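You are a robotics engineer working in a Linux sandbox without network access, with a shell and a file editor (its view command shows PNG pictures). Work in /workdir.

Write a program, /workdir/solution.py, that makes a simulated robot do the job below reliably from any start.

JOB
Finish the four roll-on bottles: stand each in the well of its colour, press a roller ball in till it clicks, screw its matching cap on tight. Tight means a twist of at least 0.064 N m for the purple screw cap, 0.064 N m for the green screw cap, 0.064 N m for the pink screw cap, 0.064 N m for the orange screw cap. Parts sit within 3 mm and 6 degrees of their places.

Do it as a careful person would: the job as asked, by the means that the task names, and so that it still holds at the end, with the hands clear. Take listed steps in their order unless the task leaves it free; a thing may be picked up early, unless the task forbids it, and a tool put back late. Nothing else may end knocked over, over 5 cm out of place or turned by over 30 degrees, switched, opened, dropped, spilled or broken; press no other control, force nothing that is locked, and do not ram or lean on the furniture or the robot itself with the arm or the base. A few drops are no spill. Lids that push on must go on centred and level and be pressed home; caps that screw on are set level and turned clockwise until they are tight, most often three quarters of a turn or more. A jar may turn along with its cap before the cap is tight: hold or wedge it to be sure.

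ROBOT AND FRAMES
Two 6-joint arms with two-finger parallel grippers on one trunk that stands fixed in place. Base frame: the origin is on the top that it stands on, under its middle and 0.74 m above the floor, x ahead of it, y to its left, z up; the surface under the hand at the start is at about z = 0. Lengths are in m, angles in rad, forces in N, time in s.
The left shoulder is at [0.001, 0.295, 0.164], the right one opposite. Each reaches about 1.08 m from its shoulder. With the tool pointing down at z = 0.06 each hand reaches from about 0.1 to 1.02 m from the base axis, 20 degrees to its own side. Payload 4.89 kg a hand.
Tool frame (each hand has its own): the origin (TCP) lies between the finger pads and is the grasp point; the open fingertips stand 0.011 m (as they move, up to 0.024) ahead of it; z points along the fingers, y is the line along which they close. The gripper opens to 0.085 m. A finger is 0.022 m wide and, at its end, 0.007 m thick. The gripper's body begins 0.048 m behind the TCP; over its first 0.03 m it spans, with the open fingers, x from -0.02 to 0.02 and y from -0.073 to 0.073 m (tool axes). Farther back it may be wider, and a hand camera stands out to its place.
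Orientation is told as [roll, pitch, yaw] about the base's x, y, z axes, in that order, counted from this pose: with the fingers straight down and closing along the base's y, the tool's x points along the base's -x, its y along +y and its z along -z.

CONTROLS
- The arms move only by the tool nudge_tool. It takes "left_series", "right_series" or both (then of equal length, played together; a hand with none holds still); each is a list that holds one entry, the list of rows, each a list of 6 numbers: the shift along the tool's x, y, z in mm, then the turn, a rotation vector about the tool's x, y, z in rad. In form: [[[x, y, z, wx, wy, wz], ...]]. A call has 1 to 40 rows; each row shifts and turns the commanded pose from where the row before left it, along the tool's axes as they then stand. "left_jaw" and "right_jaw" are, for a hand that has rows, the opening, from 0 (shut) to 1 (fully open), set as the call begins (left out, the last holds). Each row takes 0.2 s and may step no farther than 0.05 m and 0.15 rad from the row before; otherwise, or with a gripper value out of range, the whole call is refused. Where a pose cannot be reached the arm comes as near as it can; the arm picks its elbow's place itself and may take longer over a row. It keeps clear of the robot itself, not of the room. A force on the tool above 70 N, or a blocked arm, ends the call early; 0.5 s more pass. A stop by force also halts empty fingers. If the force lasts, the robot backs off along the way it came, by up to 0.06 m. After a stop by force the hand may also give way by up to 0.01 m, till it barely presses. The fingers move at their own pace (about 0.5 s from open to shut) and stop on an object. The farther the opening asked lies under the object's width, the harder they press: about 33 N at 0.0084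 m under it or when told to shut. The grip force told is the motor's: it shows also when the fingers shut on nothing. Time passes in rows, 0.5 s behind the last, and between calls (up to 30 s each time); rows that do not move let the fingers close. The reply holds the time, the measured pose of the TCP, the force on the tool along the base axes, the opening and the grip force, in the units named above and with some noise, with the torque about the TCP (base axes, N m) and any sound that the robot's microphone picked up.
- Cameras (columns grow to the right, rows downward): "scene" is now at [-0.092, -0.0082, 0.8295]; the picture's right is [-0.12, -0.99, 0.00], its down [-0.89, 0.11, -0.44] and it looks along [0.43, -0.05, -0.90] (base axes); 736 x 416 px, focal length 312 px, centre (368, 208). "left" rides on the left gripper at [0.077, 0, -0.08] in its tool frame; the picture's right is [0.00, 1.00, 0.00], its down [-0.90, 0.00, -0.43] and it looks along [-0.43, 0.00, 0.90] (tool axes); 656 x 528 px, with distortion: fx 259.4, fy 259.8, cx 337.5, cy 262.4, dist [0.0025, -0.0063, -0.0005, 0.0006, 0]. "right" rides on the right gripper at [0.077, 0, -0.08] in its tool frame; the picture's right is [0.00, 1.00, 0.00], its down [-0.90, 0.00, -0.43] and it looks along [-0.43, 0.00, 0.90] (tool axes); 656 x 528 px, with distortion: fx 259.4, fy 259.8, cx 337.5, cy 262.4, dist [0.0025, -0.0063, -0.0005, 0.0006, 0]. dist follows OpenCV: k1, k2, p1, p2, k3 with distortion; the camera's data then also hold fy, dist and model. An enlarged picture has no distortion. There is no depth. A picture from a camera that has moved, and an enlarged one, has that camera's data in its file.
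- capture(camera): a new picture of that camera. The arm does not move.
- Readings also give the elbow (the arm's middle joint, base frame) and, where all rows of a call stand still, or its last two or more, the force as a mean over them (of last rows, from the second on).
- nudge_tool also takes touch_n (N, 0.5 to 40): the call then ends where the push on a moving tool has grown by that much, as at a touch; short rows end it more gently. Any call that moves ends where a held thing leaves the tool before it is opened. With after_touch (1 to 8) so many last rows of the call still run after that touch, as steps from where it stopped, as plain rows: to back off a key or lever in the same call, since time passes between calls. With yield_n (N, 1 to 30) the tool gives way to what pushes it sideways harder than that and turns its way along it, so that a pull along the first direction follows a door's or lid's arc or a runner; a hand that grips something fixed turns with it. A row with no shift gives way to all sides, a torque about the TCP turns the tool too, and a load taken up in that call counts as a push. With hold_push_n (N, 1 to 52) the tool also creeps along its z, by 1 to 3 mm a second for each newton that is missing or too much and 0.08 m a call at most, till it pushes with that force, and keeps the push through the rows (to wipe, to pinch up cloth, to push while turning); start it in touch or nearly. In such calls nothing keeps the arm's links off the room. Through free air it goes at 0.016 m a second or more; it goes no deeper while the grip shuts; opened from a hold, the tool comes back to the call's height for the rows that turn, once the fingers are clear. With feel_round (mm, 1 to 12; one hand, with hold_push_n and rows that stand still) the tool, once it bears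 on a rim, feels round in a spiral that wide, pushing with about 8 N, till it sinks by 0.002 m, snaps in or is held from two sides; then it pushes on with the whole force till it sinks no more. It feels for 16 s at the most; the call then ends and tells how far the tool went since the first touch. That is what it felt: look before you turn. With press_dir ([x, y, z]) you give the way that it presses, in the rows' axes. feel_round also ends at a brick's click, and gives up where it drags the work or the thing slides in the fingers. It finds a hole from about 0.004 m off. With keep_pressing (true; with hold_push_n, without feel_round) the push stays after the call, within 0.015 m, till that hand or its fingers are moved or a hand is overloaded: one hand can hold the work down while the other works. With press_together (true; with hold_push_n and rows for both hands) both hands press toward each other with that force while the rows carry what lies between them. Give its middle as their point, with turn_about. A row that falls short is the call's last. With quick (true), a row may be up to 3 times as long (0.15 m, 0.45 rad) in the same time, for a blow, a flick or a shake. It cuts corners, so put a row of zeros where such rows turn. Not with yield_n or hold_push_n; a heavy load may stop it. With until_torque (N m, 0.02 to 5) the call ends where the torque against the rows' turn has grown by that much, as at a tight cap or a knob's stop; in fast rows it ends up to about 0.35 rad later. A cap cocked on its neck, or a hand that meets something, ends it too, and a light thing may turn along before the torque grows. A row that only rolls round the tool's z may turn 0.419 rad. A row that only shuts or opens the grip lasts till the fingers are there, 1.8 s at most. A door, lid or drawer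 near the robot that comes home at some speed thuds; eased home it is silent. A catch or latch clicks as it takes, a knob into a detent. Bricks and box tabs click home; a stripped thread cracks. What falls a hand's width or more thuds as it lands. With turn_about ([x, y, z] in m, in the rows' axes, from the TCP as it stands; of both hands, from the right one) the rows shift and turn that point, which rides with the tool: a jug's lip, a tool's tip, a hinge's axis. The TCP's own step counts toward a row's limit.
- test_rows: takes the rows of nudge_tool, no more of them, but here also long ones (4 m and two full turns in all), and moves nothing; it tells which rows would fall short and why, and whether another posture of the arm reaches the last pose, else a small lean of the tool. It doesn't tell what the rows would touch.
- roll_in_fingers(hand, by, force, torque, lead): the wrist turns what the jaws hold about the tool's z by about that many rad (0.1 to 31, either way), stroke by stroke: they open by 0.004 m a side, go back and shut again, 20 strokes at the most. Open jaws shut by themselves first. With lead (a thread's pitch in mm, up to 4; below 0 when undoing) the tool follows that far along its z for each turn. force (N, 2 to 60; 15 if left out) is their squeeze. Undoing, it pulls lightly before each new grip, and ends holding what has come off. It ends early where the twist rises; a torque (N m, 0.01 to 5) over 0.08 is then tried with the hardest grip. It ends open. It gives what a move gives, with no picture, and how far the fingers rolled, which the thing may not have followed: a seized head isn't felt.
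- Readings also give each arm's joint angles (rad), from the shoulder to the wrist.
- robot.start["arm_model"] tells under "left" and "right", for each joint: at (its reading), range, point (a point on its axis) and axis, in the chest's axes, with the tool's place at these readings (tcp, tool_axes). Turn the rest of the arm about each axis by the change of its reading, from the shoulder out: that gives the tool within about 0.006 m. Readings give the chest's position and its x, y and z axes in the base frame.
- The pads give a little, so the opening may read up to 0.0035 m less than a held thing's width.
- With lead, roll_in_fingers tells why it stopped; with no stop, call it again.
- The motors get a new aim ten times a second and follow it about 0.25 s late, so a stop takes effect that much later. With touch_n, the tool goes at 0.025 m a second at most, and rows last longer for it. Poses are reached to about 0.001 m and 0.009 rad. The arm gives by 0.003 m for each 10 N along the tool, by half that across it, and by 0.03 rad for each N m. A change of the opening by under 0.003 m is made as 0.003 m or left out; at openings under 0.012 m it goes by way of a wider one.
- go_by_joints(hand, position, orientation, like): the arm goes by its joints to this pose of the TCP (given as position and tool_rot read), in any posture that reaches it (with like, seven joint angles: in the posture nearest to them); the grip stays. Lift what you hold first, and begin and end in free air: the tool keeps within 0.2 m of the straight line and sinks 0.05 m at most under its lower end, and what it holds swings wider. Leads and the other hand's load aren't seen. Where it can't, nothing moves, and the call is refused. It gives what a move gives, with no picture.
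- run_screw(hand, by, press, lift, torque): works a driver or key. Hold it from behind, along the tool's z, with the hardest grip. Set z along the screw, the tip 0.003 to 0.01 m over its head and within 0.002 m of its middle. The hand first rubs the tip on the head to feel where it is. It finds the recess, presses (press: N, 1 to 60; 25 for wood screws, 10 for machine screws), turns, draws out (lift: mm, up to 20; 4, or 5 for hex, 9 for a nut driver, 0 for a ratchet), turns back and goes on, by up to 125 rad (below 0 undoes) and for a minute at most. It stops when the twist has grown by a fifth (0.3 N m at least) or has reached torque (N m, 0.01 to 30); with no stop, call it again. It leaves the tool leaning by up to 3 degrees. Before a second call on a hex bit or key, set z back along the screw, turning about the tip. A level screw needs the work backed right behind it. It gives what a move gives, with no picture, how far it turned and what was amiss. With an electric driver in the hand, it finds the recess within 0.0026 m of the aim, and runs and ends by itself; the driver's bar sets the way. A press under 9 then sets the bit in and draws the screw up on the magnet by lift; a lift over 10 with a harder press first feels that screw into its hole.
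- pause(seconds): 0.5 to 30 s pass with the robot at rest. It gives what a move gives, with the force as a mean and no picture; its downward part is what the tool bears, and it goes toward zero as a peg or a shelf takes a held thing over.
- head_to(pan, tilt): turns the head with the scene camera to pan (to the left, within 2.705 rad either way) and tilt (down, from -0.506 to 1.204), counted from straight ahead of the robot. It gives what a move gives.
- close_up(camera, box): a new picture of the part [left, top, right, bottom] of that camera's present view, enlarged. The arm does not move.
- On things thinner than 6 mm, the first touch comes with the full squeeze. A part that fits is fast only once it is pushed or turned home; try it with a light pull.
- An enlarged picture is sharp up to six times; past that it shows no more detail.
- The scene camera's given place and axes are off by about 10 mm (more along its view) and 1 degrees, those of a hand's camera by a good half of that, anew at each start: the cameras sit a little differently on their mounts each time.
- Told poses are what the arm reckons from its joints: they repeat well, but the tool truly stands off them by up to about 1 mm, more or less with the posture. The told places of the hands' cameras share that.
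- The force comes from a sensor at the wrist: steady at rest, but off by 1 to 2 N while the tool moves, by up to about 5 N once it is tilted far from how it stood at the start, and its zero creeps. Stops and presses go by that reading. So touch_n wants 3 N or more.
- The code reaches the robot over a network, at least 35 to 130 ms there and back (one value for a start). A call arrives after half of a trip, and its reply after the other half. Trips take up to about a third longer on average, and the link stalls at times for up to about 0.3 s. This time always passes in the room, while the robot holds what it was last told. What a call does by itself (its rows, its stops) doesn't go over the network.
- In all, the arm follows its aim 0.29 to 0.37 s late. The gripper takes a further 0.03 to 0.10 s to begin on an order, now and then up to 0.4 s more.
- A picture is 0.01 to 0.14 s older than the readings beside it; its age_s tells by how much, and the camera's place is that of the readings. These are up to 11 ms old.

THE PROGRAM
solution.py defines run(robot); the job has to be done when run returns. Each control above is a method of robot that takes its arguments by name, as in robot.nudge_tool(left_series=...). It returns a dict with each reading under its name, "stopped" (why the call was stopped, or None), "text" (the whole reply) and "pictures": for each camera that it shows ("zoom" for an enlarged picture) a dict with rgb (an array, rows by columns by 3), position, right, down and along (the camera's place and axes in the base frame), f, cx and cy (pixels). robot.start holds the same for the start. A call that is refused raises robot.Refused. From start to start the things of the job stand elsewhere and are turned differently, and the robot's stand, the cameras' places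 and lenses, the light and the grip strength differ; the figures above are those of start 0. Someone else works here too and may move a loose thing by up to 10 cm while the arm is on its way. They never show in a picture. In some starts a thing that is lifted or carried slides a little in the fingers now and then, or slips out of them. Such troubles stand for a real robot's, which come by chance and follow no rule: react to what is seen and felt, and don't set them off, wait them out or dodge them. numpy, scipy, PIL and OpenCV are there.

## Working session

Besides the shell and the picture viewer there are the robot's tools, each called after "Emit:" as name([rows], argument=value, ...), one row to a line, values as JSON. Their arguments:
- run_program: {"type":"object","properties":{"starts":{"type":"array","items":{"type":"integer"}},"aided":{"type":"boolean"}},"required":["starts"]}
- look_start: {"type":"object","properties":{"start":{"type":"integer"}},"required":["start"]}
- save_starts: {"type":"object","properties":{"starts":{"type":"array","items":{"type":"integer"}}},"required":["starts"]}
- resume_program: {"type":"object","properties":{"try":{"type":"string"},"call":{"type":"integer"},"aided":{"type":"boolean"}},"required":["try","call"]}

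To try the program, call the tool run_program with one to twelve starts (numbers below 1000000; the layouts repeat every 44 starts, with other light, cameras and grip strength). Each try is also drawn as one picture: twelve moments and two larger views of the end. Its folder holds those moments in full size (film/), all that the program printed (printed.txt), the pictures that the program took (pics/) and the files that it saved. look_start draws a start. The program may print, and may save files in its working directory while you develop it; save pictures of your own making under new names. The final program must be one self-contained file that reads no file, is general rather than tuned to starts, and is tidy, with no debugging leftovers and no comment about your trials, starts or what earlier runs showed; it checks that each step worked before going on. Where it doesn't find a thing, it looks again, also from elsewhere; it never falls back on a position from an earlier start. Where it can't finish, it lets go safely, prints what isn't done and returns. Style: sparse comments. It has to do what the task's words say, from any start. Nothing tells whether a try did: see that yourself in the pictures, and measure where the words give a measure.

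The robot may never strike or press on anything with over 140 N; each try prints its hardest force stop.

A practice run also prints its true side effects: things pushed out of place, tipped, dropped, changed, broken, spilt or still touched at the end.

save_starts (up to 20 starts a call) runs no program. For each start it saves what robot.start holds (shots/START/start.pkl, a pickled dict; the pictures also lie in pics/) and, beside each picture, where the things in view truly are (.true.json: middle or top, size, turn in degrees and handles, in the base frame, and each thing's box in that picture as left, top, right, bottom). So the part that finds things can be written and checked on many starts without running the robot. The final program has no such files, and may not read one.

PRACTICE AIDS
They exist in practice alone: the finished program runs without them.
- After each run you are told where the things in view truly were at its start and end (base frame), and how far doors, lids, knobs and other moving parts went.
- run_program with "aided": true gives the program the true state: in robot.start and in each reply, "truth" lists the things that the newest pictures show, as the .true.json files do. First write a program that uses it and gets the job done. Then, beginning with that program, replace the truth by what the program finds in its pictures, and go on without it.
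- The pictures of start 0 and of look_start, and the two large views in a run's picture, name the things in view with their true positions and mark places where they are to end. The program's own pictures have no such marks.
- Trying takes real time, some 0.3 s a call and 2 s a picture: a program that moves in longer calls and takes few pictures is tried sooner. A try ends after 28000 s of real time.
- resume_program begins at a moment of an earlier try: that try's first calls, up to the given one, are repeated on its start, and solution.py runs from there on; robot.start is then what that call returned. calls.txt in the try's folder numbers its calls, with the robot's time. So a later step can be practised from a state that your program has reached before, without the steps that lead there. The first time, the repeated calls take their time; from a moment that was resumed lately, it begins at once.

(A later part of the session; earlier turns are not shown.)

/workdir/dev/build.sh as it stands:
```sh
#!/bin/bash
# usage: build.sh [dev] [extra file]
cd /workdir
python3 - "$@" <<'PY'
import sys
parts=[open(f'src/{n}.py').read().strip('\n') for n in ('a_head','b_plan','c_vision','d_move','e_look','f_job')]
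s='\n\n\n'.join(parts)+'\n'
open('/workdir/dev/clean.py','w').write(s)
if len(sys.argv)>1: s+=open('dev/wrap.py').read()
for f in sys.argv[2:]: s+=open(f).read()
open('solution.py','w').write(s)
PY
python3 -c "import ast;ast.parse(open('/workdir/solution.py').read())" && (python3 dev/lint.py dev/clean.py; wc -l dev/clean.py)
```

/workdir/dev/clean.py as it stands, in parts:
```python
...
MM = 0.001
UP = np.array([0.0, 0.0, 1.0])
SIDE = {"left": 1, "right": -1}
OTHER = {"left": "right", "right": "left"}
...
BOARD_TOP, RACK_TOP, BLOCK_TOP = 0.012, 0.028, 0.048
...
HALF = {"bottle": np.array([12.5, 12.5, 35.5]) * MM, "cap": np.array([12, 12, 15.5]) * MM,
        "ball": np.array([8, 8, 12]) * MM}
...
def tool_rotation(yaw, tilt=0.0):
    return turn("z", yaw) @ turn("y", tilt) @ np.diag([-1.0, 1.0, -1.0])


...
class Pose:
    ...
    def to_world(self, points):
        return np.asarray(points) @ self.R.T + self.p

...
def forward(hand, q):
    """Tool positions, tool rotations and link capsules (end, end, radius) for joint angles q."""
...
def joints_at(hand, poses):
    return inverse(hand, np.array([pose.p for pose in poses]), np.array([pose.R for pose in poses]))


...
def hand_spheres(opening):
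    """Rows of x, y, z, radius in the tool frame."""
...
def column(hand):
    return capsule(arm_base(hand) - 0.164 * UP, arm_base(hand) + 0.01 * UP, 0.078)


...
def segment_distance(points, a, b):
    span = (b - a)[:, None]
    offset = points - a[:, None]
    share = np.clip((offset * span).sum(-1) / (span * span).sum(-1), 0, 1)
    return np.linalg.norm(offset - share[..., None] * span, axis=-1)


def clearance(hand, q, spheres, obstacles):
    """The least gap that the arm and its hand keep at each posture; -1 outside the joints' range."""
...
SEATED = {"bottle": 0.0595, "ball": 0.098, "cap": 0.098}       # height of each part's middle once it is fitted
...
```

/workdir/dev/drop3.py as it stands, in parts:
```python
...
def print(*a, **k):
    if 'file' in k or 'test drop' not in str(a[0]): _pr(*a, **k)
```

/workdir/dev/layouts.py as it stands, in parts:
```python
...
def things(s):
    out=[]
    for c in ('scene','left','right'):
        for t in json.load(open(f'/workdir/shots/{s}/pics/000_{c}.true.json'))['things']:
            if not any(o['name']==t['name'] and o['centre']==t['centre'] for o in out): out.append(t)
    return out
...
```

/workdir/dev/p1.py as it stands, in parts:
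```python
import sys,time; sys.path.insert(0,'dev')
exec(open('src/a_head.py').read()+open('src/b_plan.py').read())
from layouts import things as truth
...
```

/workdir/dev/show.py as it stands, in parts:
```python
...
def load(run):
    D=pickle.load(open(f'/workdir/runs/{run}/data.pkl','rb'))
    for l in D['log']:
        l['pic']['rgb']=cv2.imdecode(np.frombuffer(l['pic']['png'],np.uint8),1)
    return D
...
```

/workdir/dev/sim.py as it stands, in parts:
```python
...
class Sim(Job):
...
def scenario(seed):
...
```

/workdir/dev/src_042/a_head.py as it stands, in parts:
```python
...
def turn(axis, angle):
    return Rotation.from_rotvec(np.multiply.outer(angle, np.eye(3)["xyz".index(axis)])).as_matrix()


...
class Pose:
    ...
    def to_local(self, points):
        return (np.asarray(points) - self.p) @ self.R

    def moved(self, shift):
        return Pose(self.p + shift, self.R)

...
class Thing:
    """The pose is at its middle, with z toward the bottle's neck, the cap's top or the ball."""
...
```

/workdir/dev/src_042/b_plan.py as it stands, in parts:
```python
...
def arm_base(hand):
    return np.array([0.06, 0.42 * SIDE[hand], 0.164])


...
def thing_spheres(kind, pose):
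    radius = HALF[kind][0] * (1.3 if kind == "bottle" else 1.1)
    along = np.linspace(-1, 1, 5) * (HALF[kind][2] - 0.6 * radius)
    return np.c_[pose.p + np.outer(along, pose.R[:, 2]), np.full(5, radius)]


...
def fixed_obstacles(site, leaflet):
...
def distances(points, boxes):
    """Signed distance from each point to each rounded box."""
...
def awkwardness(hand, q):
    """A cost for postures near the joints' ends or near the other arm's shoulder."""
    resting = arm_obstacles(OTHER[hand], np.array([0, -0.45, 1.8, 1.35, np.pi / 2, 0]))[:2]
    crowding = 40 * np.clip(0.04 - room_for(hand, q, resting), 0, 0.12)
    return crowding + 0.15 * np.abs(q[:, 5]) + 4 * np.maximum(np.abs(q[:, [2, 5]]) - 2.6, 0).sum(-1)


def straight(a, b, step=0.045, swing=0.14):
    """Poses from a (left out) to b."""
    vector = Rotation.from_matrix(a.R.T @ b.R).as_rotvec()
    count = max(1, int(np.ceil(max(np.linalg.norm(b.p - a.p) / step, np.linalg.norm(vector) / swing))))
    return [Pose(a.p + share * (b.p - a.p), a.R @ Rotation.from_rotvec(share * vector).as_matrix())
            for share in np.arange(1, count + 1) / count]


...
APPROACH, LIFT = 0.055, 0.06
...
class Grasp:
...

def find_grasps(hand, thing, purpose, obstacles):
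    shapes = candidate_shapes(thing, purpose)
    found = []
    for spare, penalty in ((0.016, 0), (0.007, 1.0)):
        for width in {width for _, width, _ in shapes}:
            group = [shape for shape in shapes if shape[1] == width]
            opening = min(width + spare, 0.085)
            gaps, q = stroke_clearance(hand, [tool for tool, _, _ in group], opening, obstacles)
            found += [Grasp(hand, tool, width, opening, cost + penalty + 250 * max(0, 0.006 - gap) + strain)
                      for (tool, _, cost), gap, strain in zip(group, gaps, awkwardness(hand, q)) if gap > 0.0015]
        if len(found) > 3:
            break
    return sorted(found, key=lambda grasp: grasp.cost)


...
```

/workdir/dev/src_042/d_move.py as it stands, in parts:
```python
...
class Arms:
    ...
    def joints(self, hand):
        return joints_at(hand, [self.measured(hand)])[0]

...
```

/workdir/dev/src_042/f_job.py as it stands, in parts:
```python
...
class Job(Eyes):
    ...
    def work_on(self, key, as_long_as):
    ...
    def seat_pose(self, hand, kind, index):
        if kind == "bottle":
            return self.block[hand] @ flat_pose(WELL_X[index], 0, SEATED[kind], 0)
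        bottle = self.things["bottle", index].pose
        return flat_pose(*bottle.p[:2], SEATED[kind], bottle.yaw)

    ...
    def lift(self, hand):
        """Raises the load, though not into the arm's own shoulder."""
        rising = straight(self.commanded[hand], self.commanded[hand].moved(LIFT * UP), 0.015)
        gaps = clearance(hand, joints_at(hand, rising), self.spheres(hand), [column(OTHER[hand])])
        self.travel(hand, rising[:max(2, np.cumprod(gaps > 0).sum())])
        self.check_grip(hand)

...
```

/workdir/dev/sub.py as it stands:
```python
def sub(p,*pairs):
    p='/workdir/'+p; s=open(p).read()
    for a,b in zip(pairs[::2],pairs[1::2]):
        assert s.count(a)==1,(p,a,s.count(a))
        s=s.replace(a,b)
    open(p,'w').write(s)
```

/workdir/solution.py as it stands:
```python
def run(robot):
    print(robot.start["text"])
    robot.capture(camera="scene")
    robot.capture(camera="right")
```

Emit:
resume_program(try="042_start136", call=403)

```text
start 136: the program ran to its end; ended at 612 s after 2 calls; force stops 0; side effects: ro orange cap is still touched; picture: runs/044_start136/film.png
truly, at the start (base frame, m): lavender oil bottle middle [0.377, 0.094, 0.048], turned -35.0 degrees; mint oil bottle middle [0.172, 0.21, 0.048], turned -1.0 degrees; rose oil bottle middle [0.377, 0.146, 0.048], turned -142.0 degrees; orange oil bottle middle [0.428, 0.241, 0.048], turned -52.0 degrees; roller ball middle [0.328, -0.149, 0.031], turned -97.0 degrees; purple screw cap middle [0.143, -0.222, 0.024], turned -106.0 degrees; roller ball middle [0.323, -0.193, 0.031], turned -97.0 degrees; green screw cap middle [0.168, 0.13, 0.024], turned 40.0 degrees; roller ball middle [0.317, -0.238, 0.031], turned -97.0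 degrees; pink screw cap middle [0.278, -0.23, 0.024], turned 76.0 degrees; roller ball middle [0.312, -0.283, 0.031], turned -97.0 degrees; roll-on bottle leaflet middle [0.55, -0.027, 0.133], turned -95.0 degrees; capping block middle [0.259, 0.029, 0.03], turned -97.0 degrees; grey work board middle [0.279, 0.026, 0.014], turned -97.0 degrees
truly, at the end (base frame, m): lavender oil bottle middle [0.27, 0.112, 0.06], turned -10.0 degrees; mint oil bottle middle [0.263, 0.056, 0.06], turned -10.0 degrees; rose oil bottle middle [0.256, 0.001, 0.06], turned 170.0 degrees; orange oil bottle middle [0.249, -0.054, 0.06], turned -97.0 degrees; roller ball middle [0.27, 0.112, 0.098], turned -47.0 degrees; purple screw cap middle [0.27, 0.112, 0.098], turned 96.0 degrees; roller ball middle [0.263, 0.056, 0.098], turned -47.0 degrees; green screw cap middle [0.263, 0.056, 0.098], turned 101.0 degrees; roller ball middle [0.256, 0.001, 0.098], turned -77.0 degrees; pink screw cap middle [0.256, 0.001, 0.098], turned 13.0 degrees; orange screw cap middle [0.08, -0.273, 0.075], turned 168.0 degrees; capping block middle [0.26, 0.029, 0.03], turned -97.0 degrees; grey work board middle [0.279, 0.026, 0.014], turned -97.0 degrees
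t: 612.0
left_position: [-0.0534, 0.1577, 0.4993]
left_tool_rot: [0.002, -0.003, -1.508]
left_force: [0.1, -0.6, -0.1]
left_ft_torque: [0.08, 0.02, 0.03]
left_width: 0.0365
left_gripper_force: 0.0
left_joint angles: [1.492, -0.457, 0.0, 1.504, 1.051, 1.571, -0.016]
left_elbow: [0.0379, 0.6071, 0.545]
right_position: [0.0973, -0.2695, 0.0838]
right_tool_rot: [0.003, 1.038, 0.246]
right_force: [1.8, -1.4, -6.3]
right_ft_torque: [0.18, -0.25, -0.27]
right_width: 0.024
right_gripper_force: 41.3
right_joint angles: [0.255, -0.061, 0.0, 2.485, 1.386, 1.56, 0.003]
right_elbow: [0.033, -0.4202, 0.5882]
right joints allow a turn about the tool's z of: [0.175, -0.175]
the right upper arm leant on something, up to 6 N
chest position: [0.0001, -0.0, 0.1639]
chest axes: [[1.0, 0.0, 0.0], [0.0, 1.0, 0.0], [0.0, 0.0, 1.0]]
head pan, tilt: [-0.241, 0.962]
```

Emit:
resume_program(try="042_start136", call=393)

```text
start 136: the program ran to its end; ended at 601 s after 2 calls; force stops 0; side effects: ro board is still touched; picture: runs/045_start136/film.png
truly, at the start (base frame, m): lavender oil bottle middle [0.377, 0.094, 0.048], turned -35.0 degrees; mint oil bottle middle [0.172, 0.21, 0.048], turned -1.0 degrees; rose oil bottle middle [0.377, 0.146, 0.048], turned -142.0 degrees; orange oil bottle middle [0.428, 0.241, 0.048], turned -52.0 degrees; roller ball middle [0.328, -0.149, 0.031], turned -97.0 degrees; purple screw cap middle [0.143, -0.222, 0.024], turned -106.0 degrees; roller ball middle [0.323, -0.193, 0.031], turned -97.0 degrees; green screw cap middle [0.168, 0.13, 0.024], turned 40.0 degrees; roller ball middle [0.317, -0.238, 0.031], turned -97.0 degrees; pink screw cap middle [0.278, -0.23, 0.024], turned 76.0 degrees; roller ball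 middle [0.312, -0.283, 0.031], turned -97.0 degrees; roll-on bottle leaflet middle [0.55, -0.027, 0.133], turned -95.0 degrees; capping block middle [0.259, 0.029, 0.03], turned -97.0 degrees; grey work board middle [0.279, 0.026, 0.014], turned -97.0 degrees
truly, at the end (base frame, m): lavender oil bottle middle [0.27, 0.112, 0.06], turned -10.0 degrees; mint oil bottle middle [0.263, 0.056, 0.06], turned -10.0 degrees; rose oil bottle middle [0.256, 0.001, 0.06], turned 170.0 degrees; orange oil bottle middle [0.249, -0.054, 0.06], turned -97.0 degrees; roller ball middle [0.27, 0.112, 0.098], turned -47.0 degrees; purple screw cap middle [0.27, 0.112, 0.098], turned 96.0 degrees; roller ball middle [0.263, 0.056, 0.098], turned -47.0 degrees; green screw cap middle [0.263, 0.056, 0.098], turned 101.0 degrees; roller ball middle [0.256, 0.001, 0.098], turned -77.0 degrees; pink screw cap middle [0.256, 0.001, 0.098], turned 13.0 degrees; orange screw cap middle [0.08, -0.273, 0.016], turned 168.0 degrees; capping block middle [0.26, 0.029, 0.03], turned -97.0 degrees; grey work board middle [0.279, 0.026, 0.014], turned -97.0 degrees
t: 601.1
left_position: [-0.0534, 0.1577, 0.4993]
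left_tool_rot: [0.002, -0.003, -1.508]
left_force: [0.5, -0.6, 0.0]
left_mean force: [0.55, -0.67, -0.05]
left_ft_torque: [0.07, 0.07, 0.04]
left_width: 0.0365
left_gripper_force: 0.0
left_joint angles: [1.492, -0.457, 0.0, 1.504, 1.051, 1.573, -0.016]
left_elbow: [0.0381, 0.6068, 0.5449]
right_position: [0.0971, -0.2649, 0.0348]
right_tool_rot: [0.002, 0.783, 0.506]
right_force: [0.3, -1.0, 1.2]
right_mean force: [0.15, -1.1, 0.97]
right_ft_torque: [0.16, -0.09, -0.13]
right_width: 0.0403
right_gripper_force: 0.2
right_joint angles: [0.445, -0.093, 0.0, 2.578, 1.702, 1.613, -0.044]
right_elbow: [0.0219, -0.43, 0.587]
right joints allow a turn about the tool's z of: [2.967, -2.967]
chest position: [0.0001, -0.0, 0.1639]
chest axes: [[1.0, 0.0, 0.0], [0.0, 1.0, 0.0], [0.0, 0.0, 1.0]]
head pan, tilt: [-0.241, 0.962]
```

```bash
cd /workdir && dev/build.sh && cmp solution.py dev/clean_042.py && ls runs/044_start136/pics runs/044_start136/film | tail -20 && cat > dev/t136.py <<'EOF'
import sys; sys.path.insert(0,'/workdir/dev')
from clean import *
np.set_printoptions(suppress=True, precision=1, linewidth=200)
def pose(p, r): return Pose(np.array(p), Rotation.from_euler("xyz", r).as_matrix() @ tool_rotation(0.0))
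for name, P, w in (('403', pose([0.0973, -0.2695, 0.0838], [0.003, 1.038, 0.246]), 0.024), ('393', pose([0.0971, -0.2649, 0.0348], [0.002, 0.783, 0.506]), 0.04)):
    q = joints_at('right', [P]); print(name, q.round(3).tolist())
    p, R, links = forward('right', q)
    S = hand_spheres(w); pts = P.to_world(S[:, :3])[None]
    for k, (a, b, r) in enumerate(links[:3]):
        d = segment_distance(pts, a, b)[0] - S[:, 3] - r
        print(' link', k, a[0]/MM, b[0]/MM, 'min gap', d.min()/MM, 'sphere', S[d.argmin()]/MM, pts[0, d.argmin()]/MM)
    print(' clearance', clearance('right', q, S, [column('left')])/MM)
EOF
python3 dev/t136.py
```

```text
longest line 133
1794 dev/clean.py
runs/044_start136/film:
00_0s.png
01_22s.png
02_56s.png
03_84s.png
04_110s.png
05_159s.png
06_201s.png
07_284s.png
08_354s.png
09_438s.png
10_601s.png
11_612s.png

runs/044_start136/pics:
453_scene.json
453_scene.png
454_right.json
454_right.png
403 [[0.254, -0.062, 2.486, 1.386, 1.561, 0.004]]
 link 0 [  20.3 -267.1  164. ] [  50.5 -383.2  164. ] min gap 33.572477584566855 sphere [  7.5 -15.3  20.6   3.5] [  80.1 -289.5   79.8]
 link 1 [  25.4 -286.4  164. ] [  -0.  -293.   588.2] min gap 42.660539190931885 sphere [ 7.5 15.3 20.6  3.5] [  72.7 -259.8   79.8]
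 link 2 [  -5.1 -273.6  588.2] [  30.3 -410.1  588.2] min gap 331.13422816163813 sphere [  80.   -9. -101.   20.] [ 144.5 -267.2  204. ]
 clearance [13.6]
393 [[0.445, -0.094, 2.578, 1.702, 1.612, -0.043]]
 link 0 [  -8.  -277.4  164. ] [  43.6 -385.7  164. ] min gap 32.222837485312986 sphere [  80.    9. -101.   20.] [ 105.6 -250.2  162.8]
 link 1 [   0.6 -295.4  164. ] [ -35.3 -312.6  587.1] min gap 40.30316381850072 sphere [  80.    9. -101.   20.] [ 105.6 -250.2  162.8]
 link 2 [ -43.9 -294.5  587.1] [  16.8 -421.8  587.1] min gap 371.38741364053686 sphere [  80.    9. -101.   20.] [ 105.6 -250.2  162.8]
 clearance [12.2]
```

View /workdir/runs/044_start136/film.png

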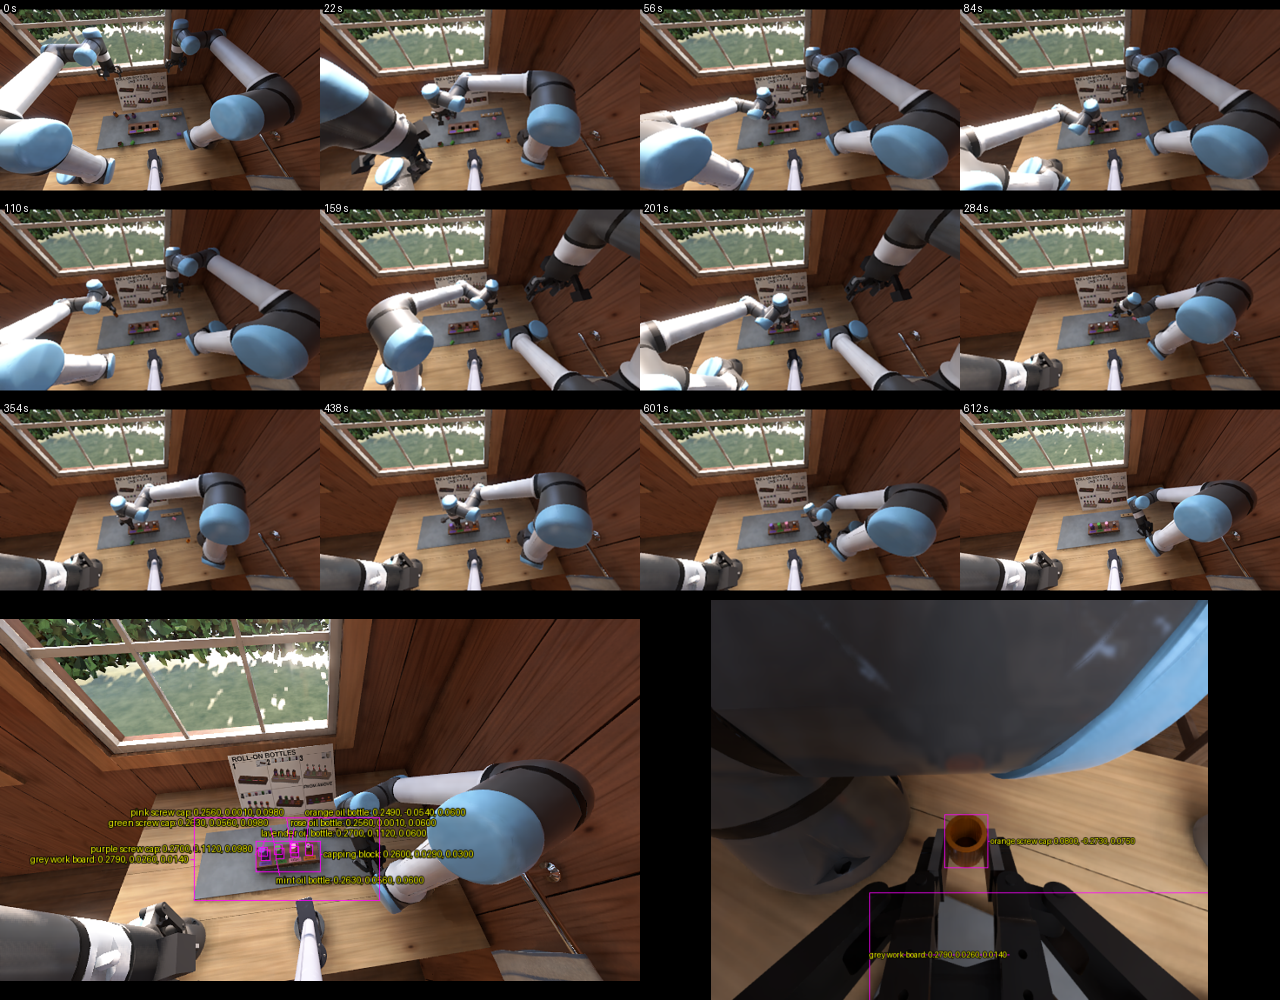

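```bash
cd /workdir && grep -n -B12 -A8 "leant" runs/039_start133/log.txt | cut -c1-220 | head -70; grep -l "leant" runs/*/log.txt; python3 - <<'EOF'
import pickle
s=pickle.load(open('/workdir/shots/0/start.pkl','rb'))
print(s['arm_model']['right'])
EOF
```

```text
58-  90.0 #95 stand_bottle left
59-  97.0 #98     l 21 {'touch_n': 9} [293.5  13.3  81.3] F [0.3, -0.1, 0.7] Tz 0.0 w 0.0248 ['stopped in row 21 (left hand): the force on the tool changed by as much as was asked; the ']
60-  97.0 #98   lowered to 0.1
61-  99.8 #101   seated green bottle [ 0.2 -0.5  0. ] 0.2 1.0 no truth
62-  99.8 #101 work_on ('bottle', 0) is_due
63-  99.8 #101   plan purple bottle lying shift left cost 4.0 down -0.5 cpu 0.2
64- 112.2 #106   see ('purple bottle', 'lying') 0.91 no truth
65- 112.2 #106   see ('pink bottle', 'lying') 0.5 no truth
66- 112.2 #107   see ('purple bottle', 'lying') 0.92 no truth
67- 112.2 #107   see ('pink bottle', 'lying') 0.5 no truth
68- 112.2 #107   plan purple bottle lying shift left cost 1.5 down -0.5 cpu 0.2
69- 118.2 #110     l 11 {'touch_n': 7} [235.7 411.5  24.1] F [-0.2, -1.0, -3.8] Tz -0.08 w 0.0407 []
70: 121.1 #112     l 5 {} [236.5 412.7  81.7] F [1.3, 3.2, -16.9] Tz -0.04 w 0.0248 ['the left upper arm leant on something, up to 12 N']
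71: 121.1 #112 PRINT purple bottle: the left upper arm leant on something, up to 12 N
72- 121.1 #112 empty_hands
73- 121.1 #112 put_down left shift
74: 123.5 #114     l 6 {} [277.7 307.6  90. ] F [-1.1, -1.9, -4.8] Tz -0.06 w 0.0252 ['the left upper arm leant on something, up to 13 N']
75- 123.5 #114 put_down left shift
76- 128.8 #117     l 19 {'touch_n': 4} [279.3 308.8  37. ] F [-0.6, -2.3, -3.2] Tz -0.13 w 0.0252 ['stopped in row 17 (left hand): the force on the tool changed by as much as was asked; the ']
77- 134.3 #120   plan purple bottle lying tip left cost -0.5 down -0.61 cpu 0.0
78- 136.2 #124   see ('purple bottle', 'lying') 0.92 no truth
79- 136.2 #124   see ('pink bottle', 'lying') 0.46 no truth
80- 136.2 #124   plan purple bottle lying tip left cost -0.7 down -0.71 cpu 0.0
81- 141.3 #127     l 11 {'touch_n': 7} [278.  305.8  40.4] F [-1.2, -0.7, -3.6] Tz 0.02 w 0.0407 []
82- 144.1 #129 put_down left tip
runs/030_start39/log.txt
runs/030_start75/log.txt
runs/039_start133/log.txt
{'at': [-0.15324, -0.0644, 0.0, 1.68704, 1.62385, 1.5694, -0.15237], 'range': [[-2.96706, 2.96706], [-1.65806, 1.95477], [0.0, 0.0], [0.03491, 2.86234], [-1.15192, 4.76475], [-2.96706, 2.96706], [-3.05433, 3.05433]], 'point': [[0.06, -0.42, 0.0], [0.0811, -0.2836, 0.0], [0.0811, -0.2836, 0.0], [0.0341, -0.4089, 0.4242], [0.4209, -0.4687, 0.4038], [0.4403, -0.3432, 0.4038], [0.5393, -0.3583, 0.3039]], 'axis': [[0.0, 0.0, 1.0], [0.1527, 0.9883, 0.0], [0.0, 0.0, 0.0], [0.1527, 0.9883, 0.0], [-0.1527, -0.9883, 0.0], [-0.9883, 0.1527, -0.0012], [0.0014, 0.0011, -1.0]], 'slides': [False, False, False, False, False, False, False], 'tcp': [0.5395, -0.3582, 0.1619], 'tool_axes': [[-1.0, 0.0009, -0.0014], [0.0009, 1.0, 0.0011], [0.0014, 0.0011, -1.0]]}
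```

```bash
cd /workdir && cat dev/sim.py; cat dev/simall.sh; nproc
```

```text
# planning-only simulation of the whole job with ideal perception
import sys, time, pickle, json; sys.path.insert(0,'/workdir/dev')
from clean import *
import clean
from layouts import things as true_things
cv2.setNumThreads(1)
IDX={'lav':0,'pur':0,'min':1,'gre':1,'ros':2,'pin':2,'ora':3}
class Fake:
    class Refused(Exception): pass
class Sim(Job):
    def __init__(s, start, site, leaflet, world, verbose=False):
        r=Fake(); r.start=start; super().__init__(r); s.reading=dict(start)
        s.true_site, s.true_leaflet, s.world, s.log, s.verbose = site, leaflet, world, [], verbose
        s.count=dict(put=0,noway=0,short=0,rows=0); s.least=1
    def measured(s,hand): return s.commanded[hand] if hasattr(s,'commanded') else Arms.measured(s,hand)
    def width(s,hand): return (s.grip_width if s.load[hand] or s.opening[hand]==0 else s.opening[hand]) if hasattr(s,'load') else 0.085
    def follow(s,hand,poses,opening=None,**o):
        if opening is not None: s.opening[hand]=opening
        s.commanded[hand]=poses[-1]; s.count['rows']+=len(poses); s.heard+='snap'
    def is_in_reach(s,hand,route):
        ok=clearance(hand,joints_at(hand,route),hand_spheres(0.024),arm_obstacles(OTHER[hand],s.joints(OTHER[hand]))).min()>-0.001
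        s.count['short']+=not ok; return ok
    def descend(s,hand,goal,force): s.commanded[hand]=goal.moved(0.0075*UP); return True
    def find_block(s): s.site=s.true_site
    def measure_block(s,hand):
        facing, side = s.site.yaw + np.pi / 2, SIDE[hand]; middle = s.site.to_world([0, LABEL_Y, BLOCK_TOP])
        for distance in (0.25,0.29,0.33):
            n=sum(s.take_view(hand, middle, facing + side * yaw * np.array([1, 0.7, 0.4]), (distance, distance + 0.05), (0.15, 0.0), -side * aside, 0.035) for yaw, aside in ((0, 0.45), (-1.1, 0.3), (0, -0.4), (1.0, -0.3)))
            if n>=3: s.block[hand]=s.site; return
        raise Trouble('calibration views')
    def measure_leaflet(s): s.leaflet=s.true_leaflet
    def search(s,keys):
        for k in keys:
            if k not in s.things: s.things[k]=s.world[k]
        if len(keys)>1: s.things.update({k:t for k,t in s.world.items() if k[0]=='ball'})
    def scan(s,*a): pass
    def check(s,hand,thing):
        if thing.attitude=='lying': thing.pose=Pose(thing.pose.p,turn('z',np.arctan2(thing.pose.R[1,2],thing.pose.R[0,2]))@turn('y',np.pi/2))
        return thing
    def see_bottle(s,hand,index): s.things['bottle',index]=Thing('bottle',index,s.seat_pose(hand,'bottle',index)); return True
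    def run_down(s,hand,start,length):
        s.least=min(s.least,length/10); s.regrip(hand,start,0.0); s.roll(hand,length*np.random.rand(),0.25); return True
    def put_down(s,hand,purpose):
        s.count['put']+=1; key=s.load[hand].key; s.per[key]=s.per.get(key,0)+1
        super().put_down(hand,purpose)
        if s.verbose: sys.stdout.write(f"{key} {purpose} {hand} -> {s.things[key].attitude} {s.site.to_local(s.things[key].pose.p).round(3)}\n")
    def go(s,*a,**k):
        try: return super().go(*a,**k)
        except NoWay:
            s.count['noway']+=1; h=a[0]
            if s.verbose:
                q=joints_at(h,[s.commanded[h],a[1]])
                sys.stdout.write(f"  noway {h} {s.load[h] and s.load[h].key} from {s.commanded[h].p.round(2)} to {a[1].p.round(2)} gaps {clearance(h,q,s.spheres(h),s.obstacles(h)).round(3)} other {clearance(h,q,s.spheres(h),s.obstacles(h,other_arm=True)).round(3)} q {q.round(1).tolist()} oq {s.joints(OTHER[h]).round(1)}\n")
            raise
def scenario(seed):
    n=seed%44; rng=np.random.default_rng(seed); T=true_things(n)
    start=pickle.load(open(f'/workdir/shots/{n}/start.pkl','rb'))
    b=[t for t in T if 'board' in t['name'] or 'block' in t['name']]; l=[t for t in T if 'leaflet' in t['name']]
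    if b: b=b[0]; site=flat_pose(*b['centre'][:2],0,np.radians(b['yaw']))@flat_pose(0,-0.02*('board' in b['name']),0,0)
    else: site=next(block_from_labels(p,find_labels(p)) for p in map(as_picture,start['pictures'].values()) if find_labels(p))
    leaflet=flat_pose(*l[0]['centre'][:2],0,np.radians(l[0]['yaw']))@flat_pose(0,-0.0965,0,0) if l else site@flat_pose(rng.uniform(-0.08,0.08),0.19,0,0)
    world={('ball',i):Thing('ball',i,site@flat_pose(*p,0)) for i,p in enumerate(SOCKETS)}
    for t in T:
        kind='bottle' if 'oil b' in t['name'] else 'cap' if 'screw' in t['name'] else None
        if kind: world[kind,IDX[t['name'][:3]]]=Thing(kind,IDX[t['name'][:3]],Pose(np.array(t['centre']),turn('z',np.radians(t['yaw']+rng.choice([-90,90])+(seed>=44)*rng.normal(0,4)))@turn('y',round(t['tilt']/90)*np.pi/2)))
    def scatter(key,centre,radius,tilt):
        for _ in range(500):
            p=centre+np.r_[rng.uniform(-radius,radius,2),0]; x,y,_=site.to_local(p)
            p[2]=(BOARD_TOP if abs(x)<0.35 and abs(y-0.02)<0.135 else 0)+HALF[key[0]][0 if tilt==1 else 2]
            t=Thing(*key,Pose(p,turn('z',rng.uniform(0,6.28))@turn('y',tilt*np.pi/2)))
            pts=p+np.outer(np.linspace(-1,1,7)*(HALF[key[0]][2]-HALF[key[0]][0]*0.5),t.pose.R[:,2])
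            if distances(pts,fixed_obstacles(site,leaflet)[1+(p[2]-HALF[key[0]][0 if tilt==1 else 2]>0.005):]+[column(h) for h in SIDE]+[thing_box(o) for k,o in world.items() if k!=key]).min()>HALF[key[0]][0]+0.003: world[key]=t; return
    for key in product(('bottle','cap'),range(4)):
        if key not in world: scatter(key,site.to_world([-0.22 if key[0]=='bottle' else 0.22,0,0]),0.1,0 if key[0]=='bottle' else 1)
    if seed>=44:
        keys=list(world)
        for k in rng.choice(12,3,replace=False):
            key=keys[k]; scatter(key,world[key].pose.p,0.085,rng.choice([0,1,1,2] if key[0]=='cap' else [0,1]))
    return start,site,leaflet,world
def one(seed,verbose=False):
    t=time.time(); sc=scenario(seed); j=Sim(*sc,verbose); j.per={}; out=[]
    clean.print=lambda *a: out.append(a[0])
    try: j.run()
    except Trouble as e: out.append(str(e))
    left=[(k,j.world[k].attitude,j.site.to_local(j.world[k].pose.p).round(3).tolist()) for k in j.world if k not in j.fitted and j.is_due(k)]
    return f"{seed} {'FAIL' if left else 'ok'} {left or ''} {j.count} maxput {max(j.per.values(),default=0)} stroke {j.least*10:.1f} {out[:3] or ''} {time.time()-t:.0f}s"
if __name__=='__main__':
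    a=[int(x) for x in sys.argv[1:]]
    for seed in (range(*a) if len(a)>1 else a): sys.stdout.write(one(seed,len(a)==1)+'\n'); sys.stdout.flush()
#!/bin/bash
# usage: simall.sh from to
export OMP_NUM_THREADS=1 OPENBLAS_NUM_THREADS=1; m=$(( ($1+$2)/2 )); cd /workdir
(python3 dev/sim.py $1 $m > /tmp/sa.txt 2>&1 & python3 dev/sim.py $m $2 > /tmp/sb.txt 2>&1; wait)
cat /tmp/sa.txt /tmp/sb.txt | sed "s/'//g" | awk '$2!="ok" || $6+0>2 || $8+0>3 || $12>3 || $15 ~ /\[/' | cut -c1-260; cat /tmp/sa.txt /tmp/sb.txt | grep -c " ok "
2
```

```bash
cd /workdir && cat dev/sub.py && python3 - <<'EOF'
import sys; sys.path.insert(0,'dev')
from sub import sub
sub('dev/sim.py', """        s.commanded[hand]=poses[-1]; s.count['rows']+=len(poses); s.heard+='snap'
""", """        load=s.load[hand]
        if load is not None:
            fine=[p for a,b in zip([s.commanded[hand]]+poses,poses) for p in straight(a,b,0.01,0.07)]
            c=np.array([[np.cos(t),np.sin(t),z] for t in np.arange(8)*np.pi/4 for z in (-1,0,1)])*HALF[load.kind]
            pts=np.array([(p@load.pose).to_world(c) for p in fine])
            for h,q in ((hand,joints_at(hand,fine)),(OTHER[hand],np.tile(s.joints(OTHER[hand]),(len(fine),1)))):
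                a,b,_=forward(h,q)[2][0]; d=np.nanmin(segment_distance(pts,a,b))
                if d<s.near[0]: s.near=(round(float(d),3),h==hand,load.key,sys._getframe(2).f_code.co_name)
        s.commanded[hand]=poses[-1]; s.count['rows']+=len(poses); s.heard+='snap'
""", "s.least=1\n", "s.least=1; s.near=(1,)\n", "{time.time()-t:.0f}s\"", "{time.time()-t:.0f}s near {j.near}\"")
EOF
time dev/simall.sh 0 44; cat /tmp/sa.txt /tmp/sb.txt | sed -E 's/^([0-9]+) .* near \(/\1 /' | sort -k2 -n | head -12
```

```text
def sub(p,*pairs):
    p='/workdir/'+p; s=open(p).read()
    for a,b in zip(pairs[::2],pairs[1::2]):
        assert s.count(a)==1,(p,a,s.count(a))
        s=s.replace(a,b)
    open(p,'w').write(s)
44
38 0.097, True, ('cap', 3), 'lift')
11 0.106, True, ('cap', 0), 'go')
12 0.106, True, ('bottle', 3), 'go')
4 0.108, True, ('cap', 0), 'lift')
8 0.109, True, ('cap', 2), 'go')
24 0.113, True, ('cap', 1), 'lift')
13 0.114, True, ('bottle', 3), 'go')
18 0.114, True, ('cap', 2), 'go')
30 0.114, True, ('cap', 3), 'go')
10 0.122, True, ('cap', 1), 'go')
32 0.122, True, ('bottle', 2), 'lift')
21 0.123, True, ('cap', 3), 'go')
real	2m50.755s
user	5m1.004s
sys	0m19.373s
```

```bash
cd /workdir && cat > dev/near.py <<'EOF'
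# one part near an arm's base, all others out of the way
import sys; sys.path.insert(0,'/workdir/dev')
from sim import *
def case(seed):
    start,site,leaflet,world=scenario(seed%44); rng=np.random.default_rng(seed)
    key=(('bottle','cap')[seed%2],int(rng.integers(4))); hand='left' if key[0]=='bottle' or rng.random()<0.2 else 'right'
    tilt=rng.choice([0,1,1,2] if key[0]=='cap' else [0,1]); low=HALF[key[0]][0 if tilt==1 else 2]
    for _ in range(500):
        r,a=rng.uniform(0.1,0.21),-SIDE[hand]*rng.uniform(-0.2,1.7)
        p=arm_base(hand)*[1,1,0]+r*np.array([np.cos(a),np.sin(a),0]); x,y,_=site.to_local(p)
        p[2]=(BOARD_TOP if abs(x)<0.35 and abs(y-0.02)<0.135 else 0)+low
        t=Thing(*key,Pose(p,turn('z',rng.uniform(0,6.28))@turn('y',tilt*np.pi/2)))
        pts=p+np.outer(np.linspace(-1,1,7)*(HALF[key[0]][2]-HALF[key[0]][0]*0.5),t.pose.R[:,2])
        if distances(pts,fixed_obstacles(site,leaflet)[1+(p[2]-low>0.005):]+[column(h) for h in SIDE]).min()>HALF[key[0]][0]+0.003: break
    j=Sim(start,site,leaflet,{key:t}); j.per={}; out=[]; clean.print=lambda *a: out.append(a[0])
    j.site=site; j.leaflet=leaflet; j.block={h:site for h in SIDE}
    for k in product(SEATED,range(4)):
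        if k!=key and list(SEATED).index(k[0])<=list(SEATED).index(key[0]): j.fitted.add(k); j.things[k]=Thing(*k,j.seat_pose('left',*k))
    j.things[key]=t; j.work_on(key,j.is_due)
    return f"{j.near[0]} {seed} {'ok' if key in j.fitted else 'FAIL'} {key[0]} tilt {tilt} {t.pose.p.round(3).tolist()} puts {j.count['put']} {j.near[1:]} {out[:2] or ''}"
if __name__=='__main__':
    for seed in range(*map(int,sys.argv[1:])): sys.stdout.write(case(seed)+'\n'); sys.stdout.flush()
EOF
cat > dev/nearall.sh <<'EOF'
#!/bin/bash
export OMP_NUM_THREADS=1 OPENBLAS_NUM_THREADS=1; cd /workdir
(python3 dev/near.py 0 150 > /tmp/na.txt 2>&1 & python3 dev/near.py 150 300 > /tmp/nb.txt 2>&1; wait)
cat /tmp/na.txt /tmp/nb.txt > /tmp/near_$1.txt
sort -n /tmp/near_$1.txt | head -14 | cut -c1-150; echo; grep FAIL /tmp/near_$1.txt | cut -c1-200
awk '{n++; a+=$1<0.087; b+=$1<0.092; f+=$3=="FAIL"; p+=$11} END {print n, "under 87:", a, "under 92:", b, "fail:", f, "puts", p}' /tmp/near_$1.txt
EOF
chmod +x dev/nearall.sh; time dev/nearall.sh old
```

```text
0.084 86 ok bottle tilt 1 [0.097, 0.284, 0.012] puts 1 (True, ('bottle', 3), 'lift') 
0.087 296 ok bottle tilt 1 [0.207, 0.371, 0.024] puts 1 (True, ('bottle', 0), 'lift') 
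0.089 56 ok bottle tilt 1 [0.215, 0.381, 0.024] puts 2 (True, ('bottle', 1), 'go') 
0.09 38 ok bottle tilt 0 [0.11, 0.303, 0.036] puts 1 (True, ('bottle', 0), 'lift') 
0.09 91 ok cap tilt 1 [0.238, -0.354, 0.024] puts 1 (True, ('cap', 2), 'lift') 
0.092 173 ok cap tilt 0 [0.157, -0.332, 0.016] puts 1 (True, ('cap', 3), 'go') 
0.092 80 ok bottle tilt 1 [0.22, 0.383, 0.012] puts 2 (True, ('bottle', 3), 'lift') 
0.094 104 ok bottle tilt 1 [0.232, 0.383, 0.012] puts 1 (True, ('bottle', 2), 'go') 
0.094 163 ok cap tilt 2 [0.101, 0.263, 0.016] puts 2 (True, ('cap', 1), 'go') 
0.094 200 ok bottle tilt 1 [0.231, 0.445, 0.012] puts 1 (True, ('bottle', 0), 'go') 
0.094 252 ok bottle tilt 1 [0.097, 0.267, 0.012] puts 1 (True, ('bottle', 3), 'go') 
0.094 269 ok cap tilt 1 [0.072, -0.294, 0.012] puts 1 (True, ('cap', 3), 'go') 
0.094 44 ok bottle tilt 0 [0.168, 0.351, 0.036] puts 1 (True, ('bottle', 2), 'lift') 
0.095 133 ok cap tilt 2 [0.086, -0.297, 0.016] puts 2 (True, ('cap', 2), 'go') 

1 156 FAIL bottle tilt 0 [0.16, 0.422, 0.036] puts 0 () ['orange bottle: neither hand can get at it']
1 202 FAIL bottle tilt 0 [0.093, 0.275, 0.036] puts 0 () ['purple bottle: no way to it was found', 'purple bottle: neither hand can get at it']
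300 under 87: 1 under 92: 5 fail: 2 puts 400
real	9m29.167s
user	12m12.429s
sys	0m6.718s
```

```bash
cd /workdir && python3 - <<'EOF'
import sys; sys.path.insert(0,'dev')
from sub import sub
sub('src/f_job.py', "np.cumprod(gaps > 0).sum())])", "np.cumprod(gaps > 0.012).sum())])")
sub('src/b_plan.py', '''def find_grasps(hand, thing, purpose, obstacles):
''', '''def headroom(hand, q, thing):
    """At each posture, the gap between a thing, once it is lifted, and the arm's own shoulder."""
    a, b, radius = forward(hand, q)[2][0]
    spheres = thing_spheres(thing.kind, thing.pose.moved(LIFT * UP))
    return (segment_distance(spheres[None, :, :3], a, b) - spheres[:, 3]).min(-1) - radius


def find_grasps(hand, thing, purpose, obstacles):
''', '''            found += [Grasp(hand, tool, width, opening, cost + penalty + 250 * max(0, 0.006 - gap) + strain)
                      for (tool, _, cost), gap, strain in zip(group, gaps, awkwardness(hand, q)) if gap > 0.0015]
''', '''            strains = awkwardness(hand, q) + 100 * np.maximum(0.035 - headroom(hand, q, thing), 0)
            found += [Grasp(hand, tool, width, opening, cost + penalty + 250 * max(0, 0.006 - gap) + strain)
                      for (tool, _, cost), gap, strain in zip(group, gaps, strains) if gap > 0.0015]
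''')
EOF
dev/build.sh; time dev/nearall.sh new
```

```text
longest line 133
1802 dev/clean.py
0.092 173 ok cap tilt 0 [0.157, -0.332, 0.016] puts 1 (True, ('cap', 3), 'go') 
0.093 91 ok cap tilt 1 [0.238, -0.354, 0.024] puts 1 (True, ('cap', 2), 'go') 
0.094 104 ok bottle tilt 1 [0.232, 0.383, 0.012] puts 1 (True, ('bottle', 2), 'go') 
0.094 163 ok cap tilt 2 [0.101, 0.263, 0.016] puts 2 (True, ('cap', 1), 'go') 
0.094 200 ok bottle tilt 1 [0.231, 0.445, 0.012] puts 1 (True, ('bottle', 0), 'go') 
0.094 252 ok bottle tilt 1 [0.097, 0.267, 0.012] puts 1 (True, ('bottle', 3), 'go') 
0.094 269 ok cap tilt 1 [0.072, -0.294, 0.012] puts 1 (True, ('cap', 3), 'go') 
0.095 133 ok cap tilt 2 [0.086, -0.297, 0.016] puts 2 (True, ('cap', 2), 'go') 
0.096 118 ok bottle tilt 1 [0.217, 0.441, 0.012] puts 2 (True, ('bottle', 1), 'go') 
0.096 181 ok cap tilt 2 [0.148, -0.299, 0.016] puts 2 (True, ('cap', 2), 'go') 
0.096 267 ok cap tilt 1 [0.182, -0.282, 0.024] puts 1 (True, ('cap', 2), 'go') 
0.096 52 ok bottle tilt 1 [0.175, 0.304, 0.024] puts 1 (True, ('bottle', 3), 'lift') 
0.096 86 ok bottle tilt 1 [0.097, 0.284, 0.012] puts 1 (True, ('bottle', 3), 'go') 
0.097 25 ok cap tilt 0 [0.169, 0.361, 0.016] puts 1 (True, ('cap', 2), 'go') 

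1 156 FAIL bottle tilt 0 [0.16, 0.422, 0.036] puts 0 () ['orange bottle: neither hand can get at it']
1 202 FAIL bottle tilt 0 [0.093, 0.275, 0.036] puts 0 () ['purple bottle: no way to it was found', 'purple bottle: neither hand can get at it']
300 under 87: 0 under 92: 0 fail: 2 puts 399
real	9m10.332s
user	11m41.248s
sys	0m6.360s
```

```bash
cd /workdir && dev/simall.sh 0 88; cat /tmp/sa.txt /tmp/sb.txt | sed -E 's/^([0-9]+) .* near \(/\1 /' | sort -k2 -n | head -4; dev/build.sh; cmp solution.py dev/clean.py
```

```text
82 ok  {put: 10, noway: 0, short: 0, rows: 1360} maxput 4 stroke 5.3  13s near (0.157, True, (bottle, 3), go)
88
38 0.097, True, ('cap', 3), 'lift')
61 0.1, True, ('cap', 1), 'go')
55 0.101, True, ('cap', 0), 'go')
56 0.101, True, ('bottle', 3), 'go')
longest line 133
1802 dev/clean.py
```

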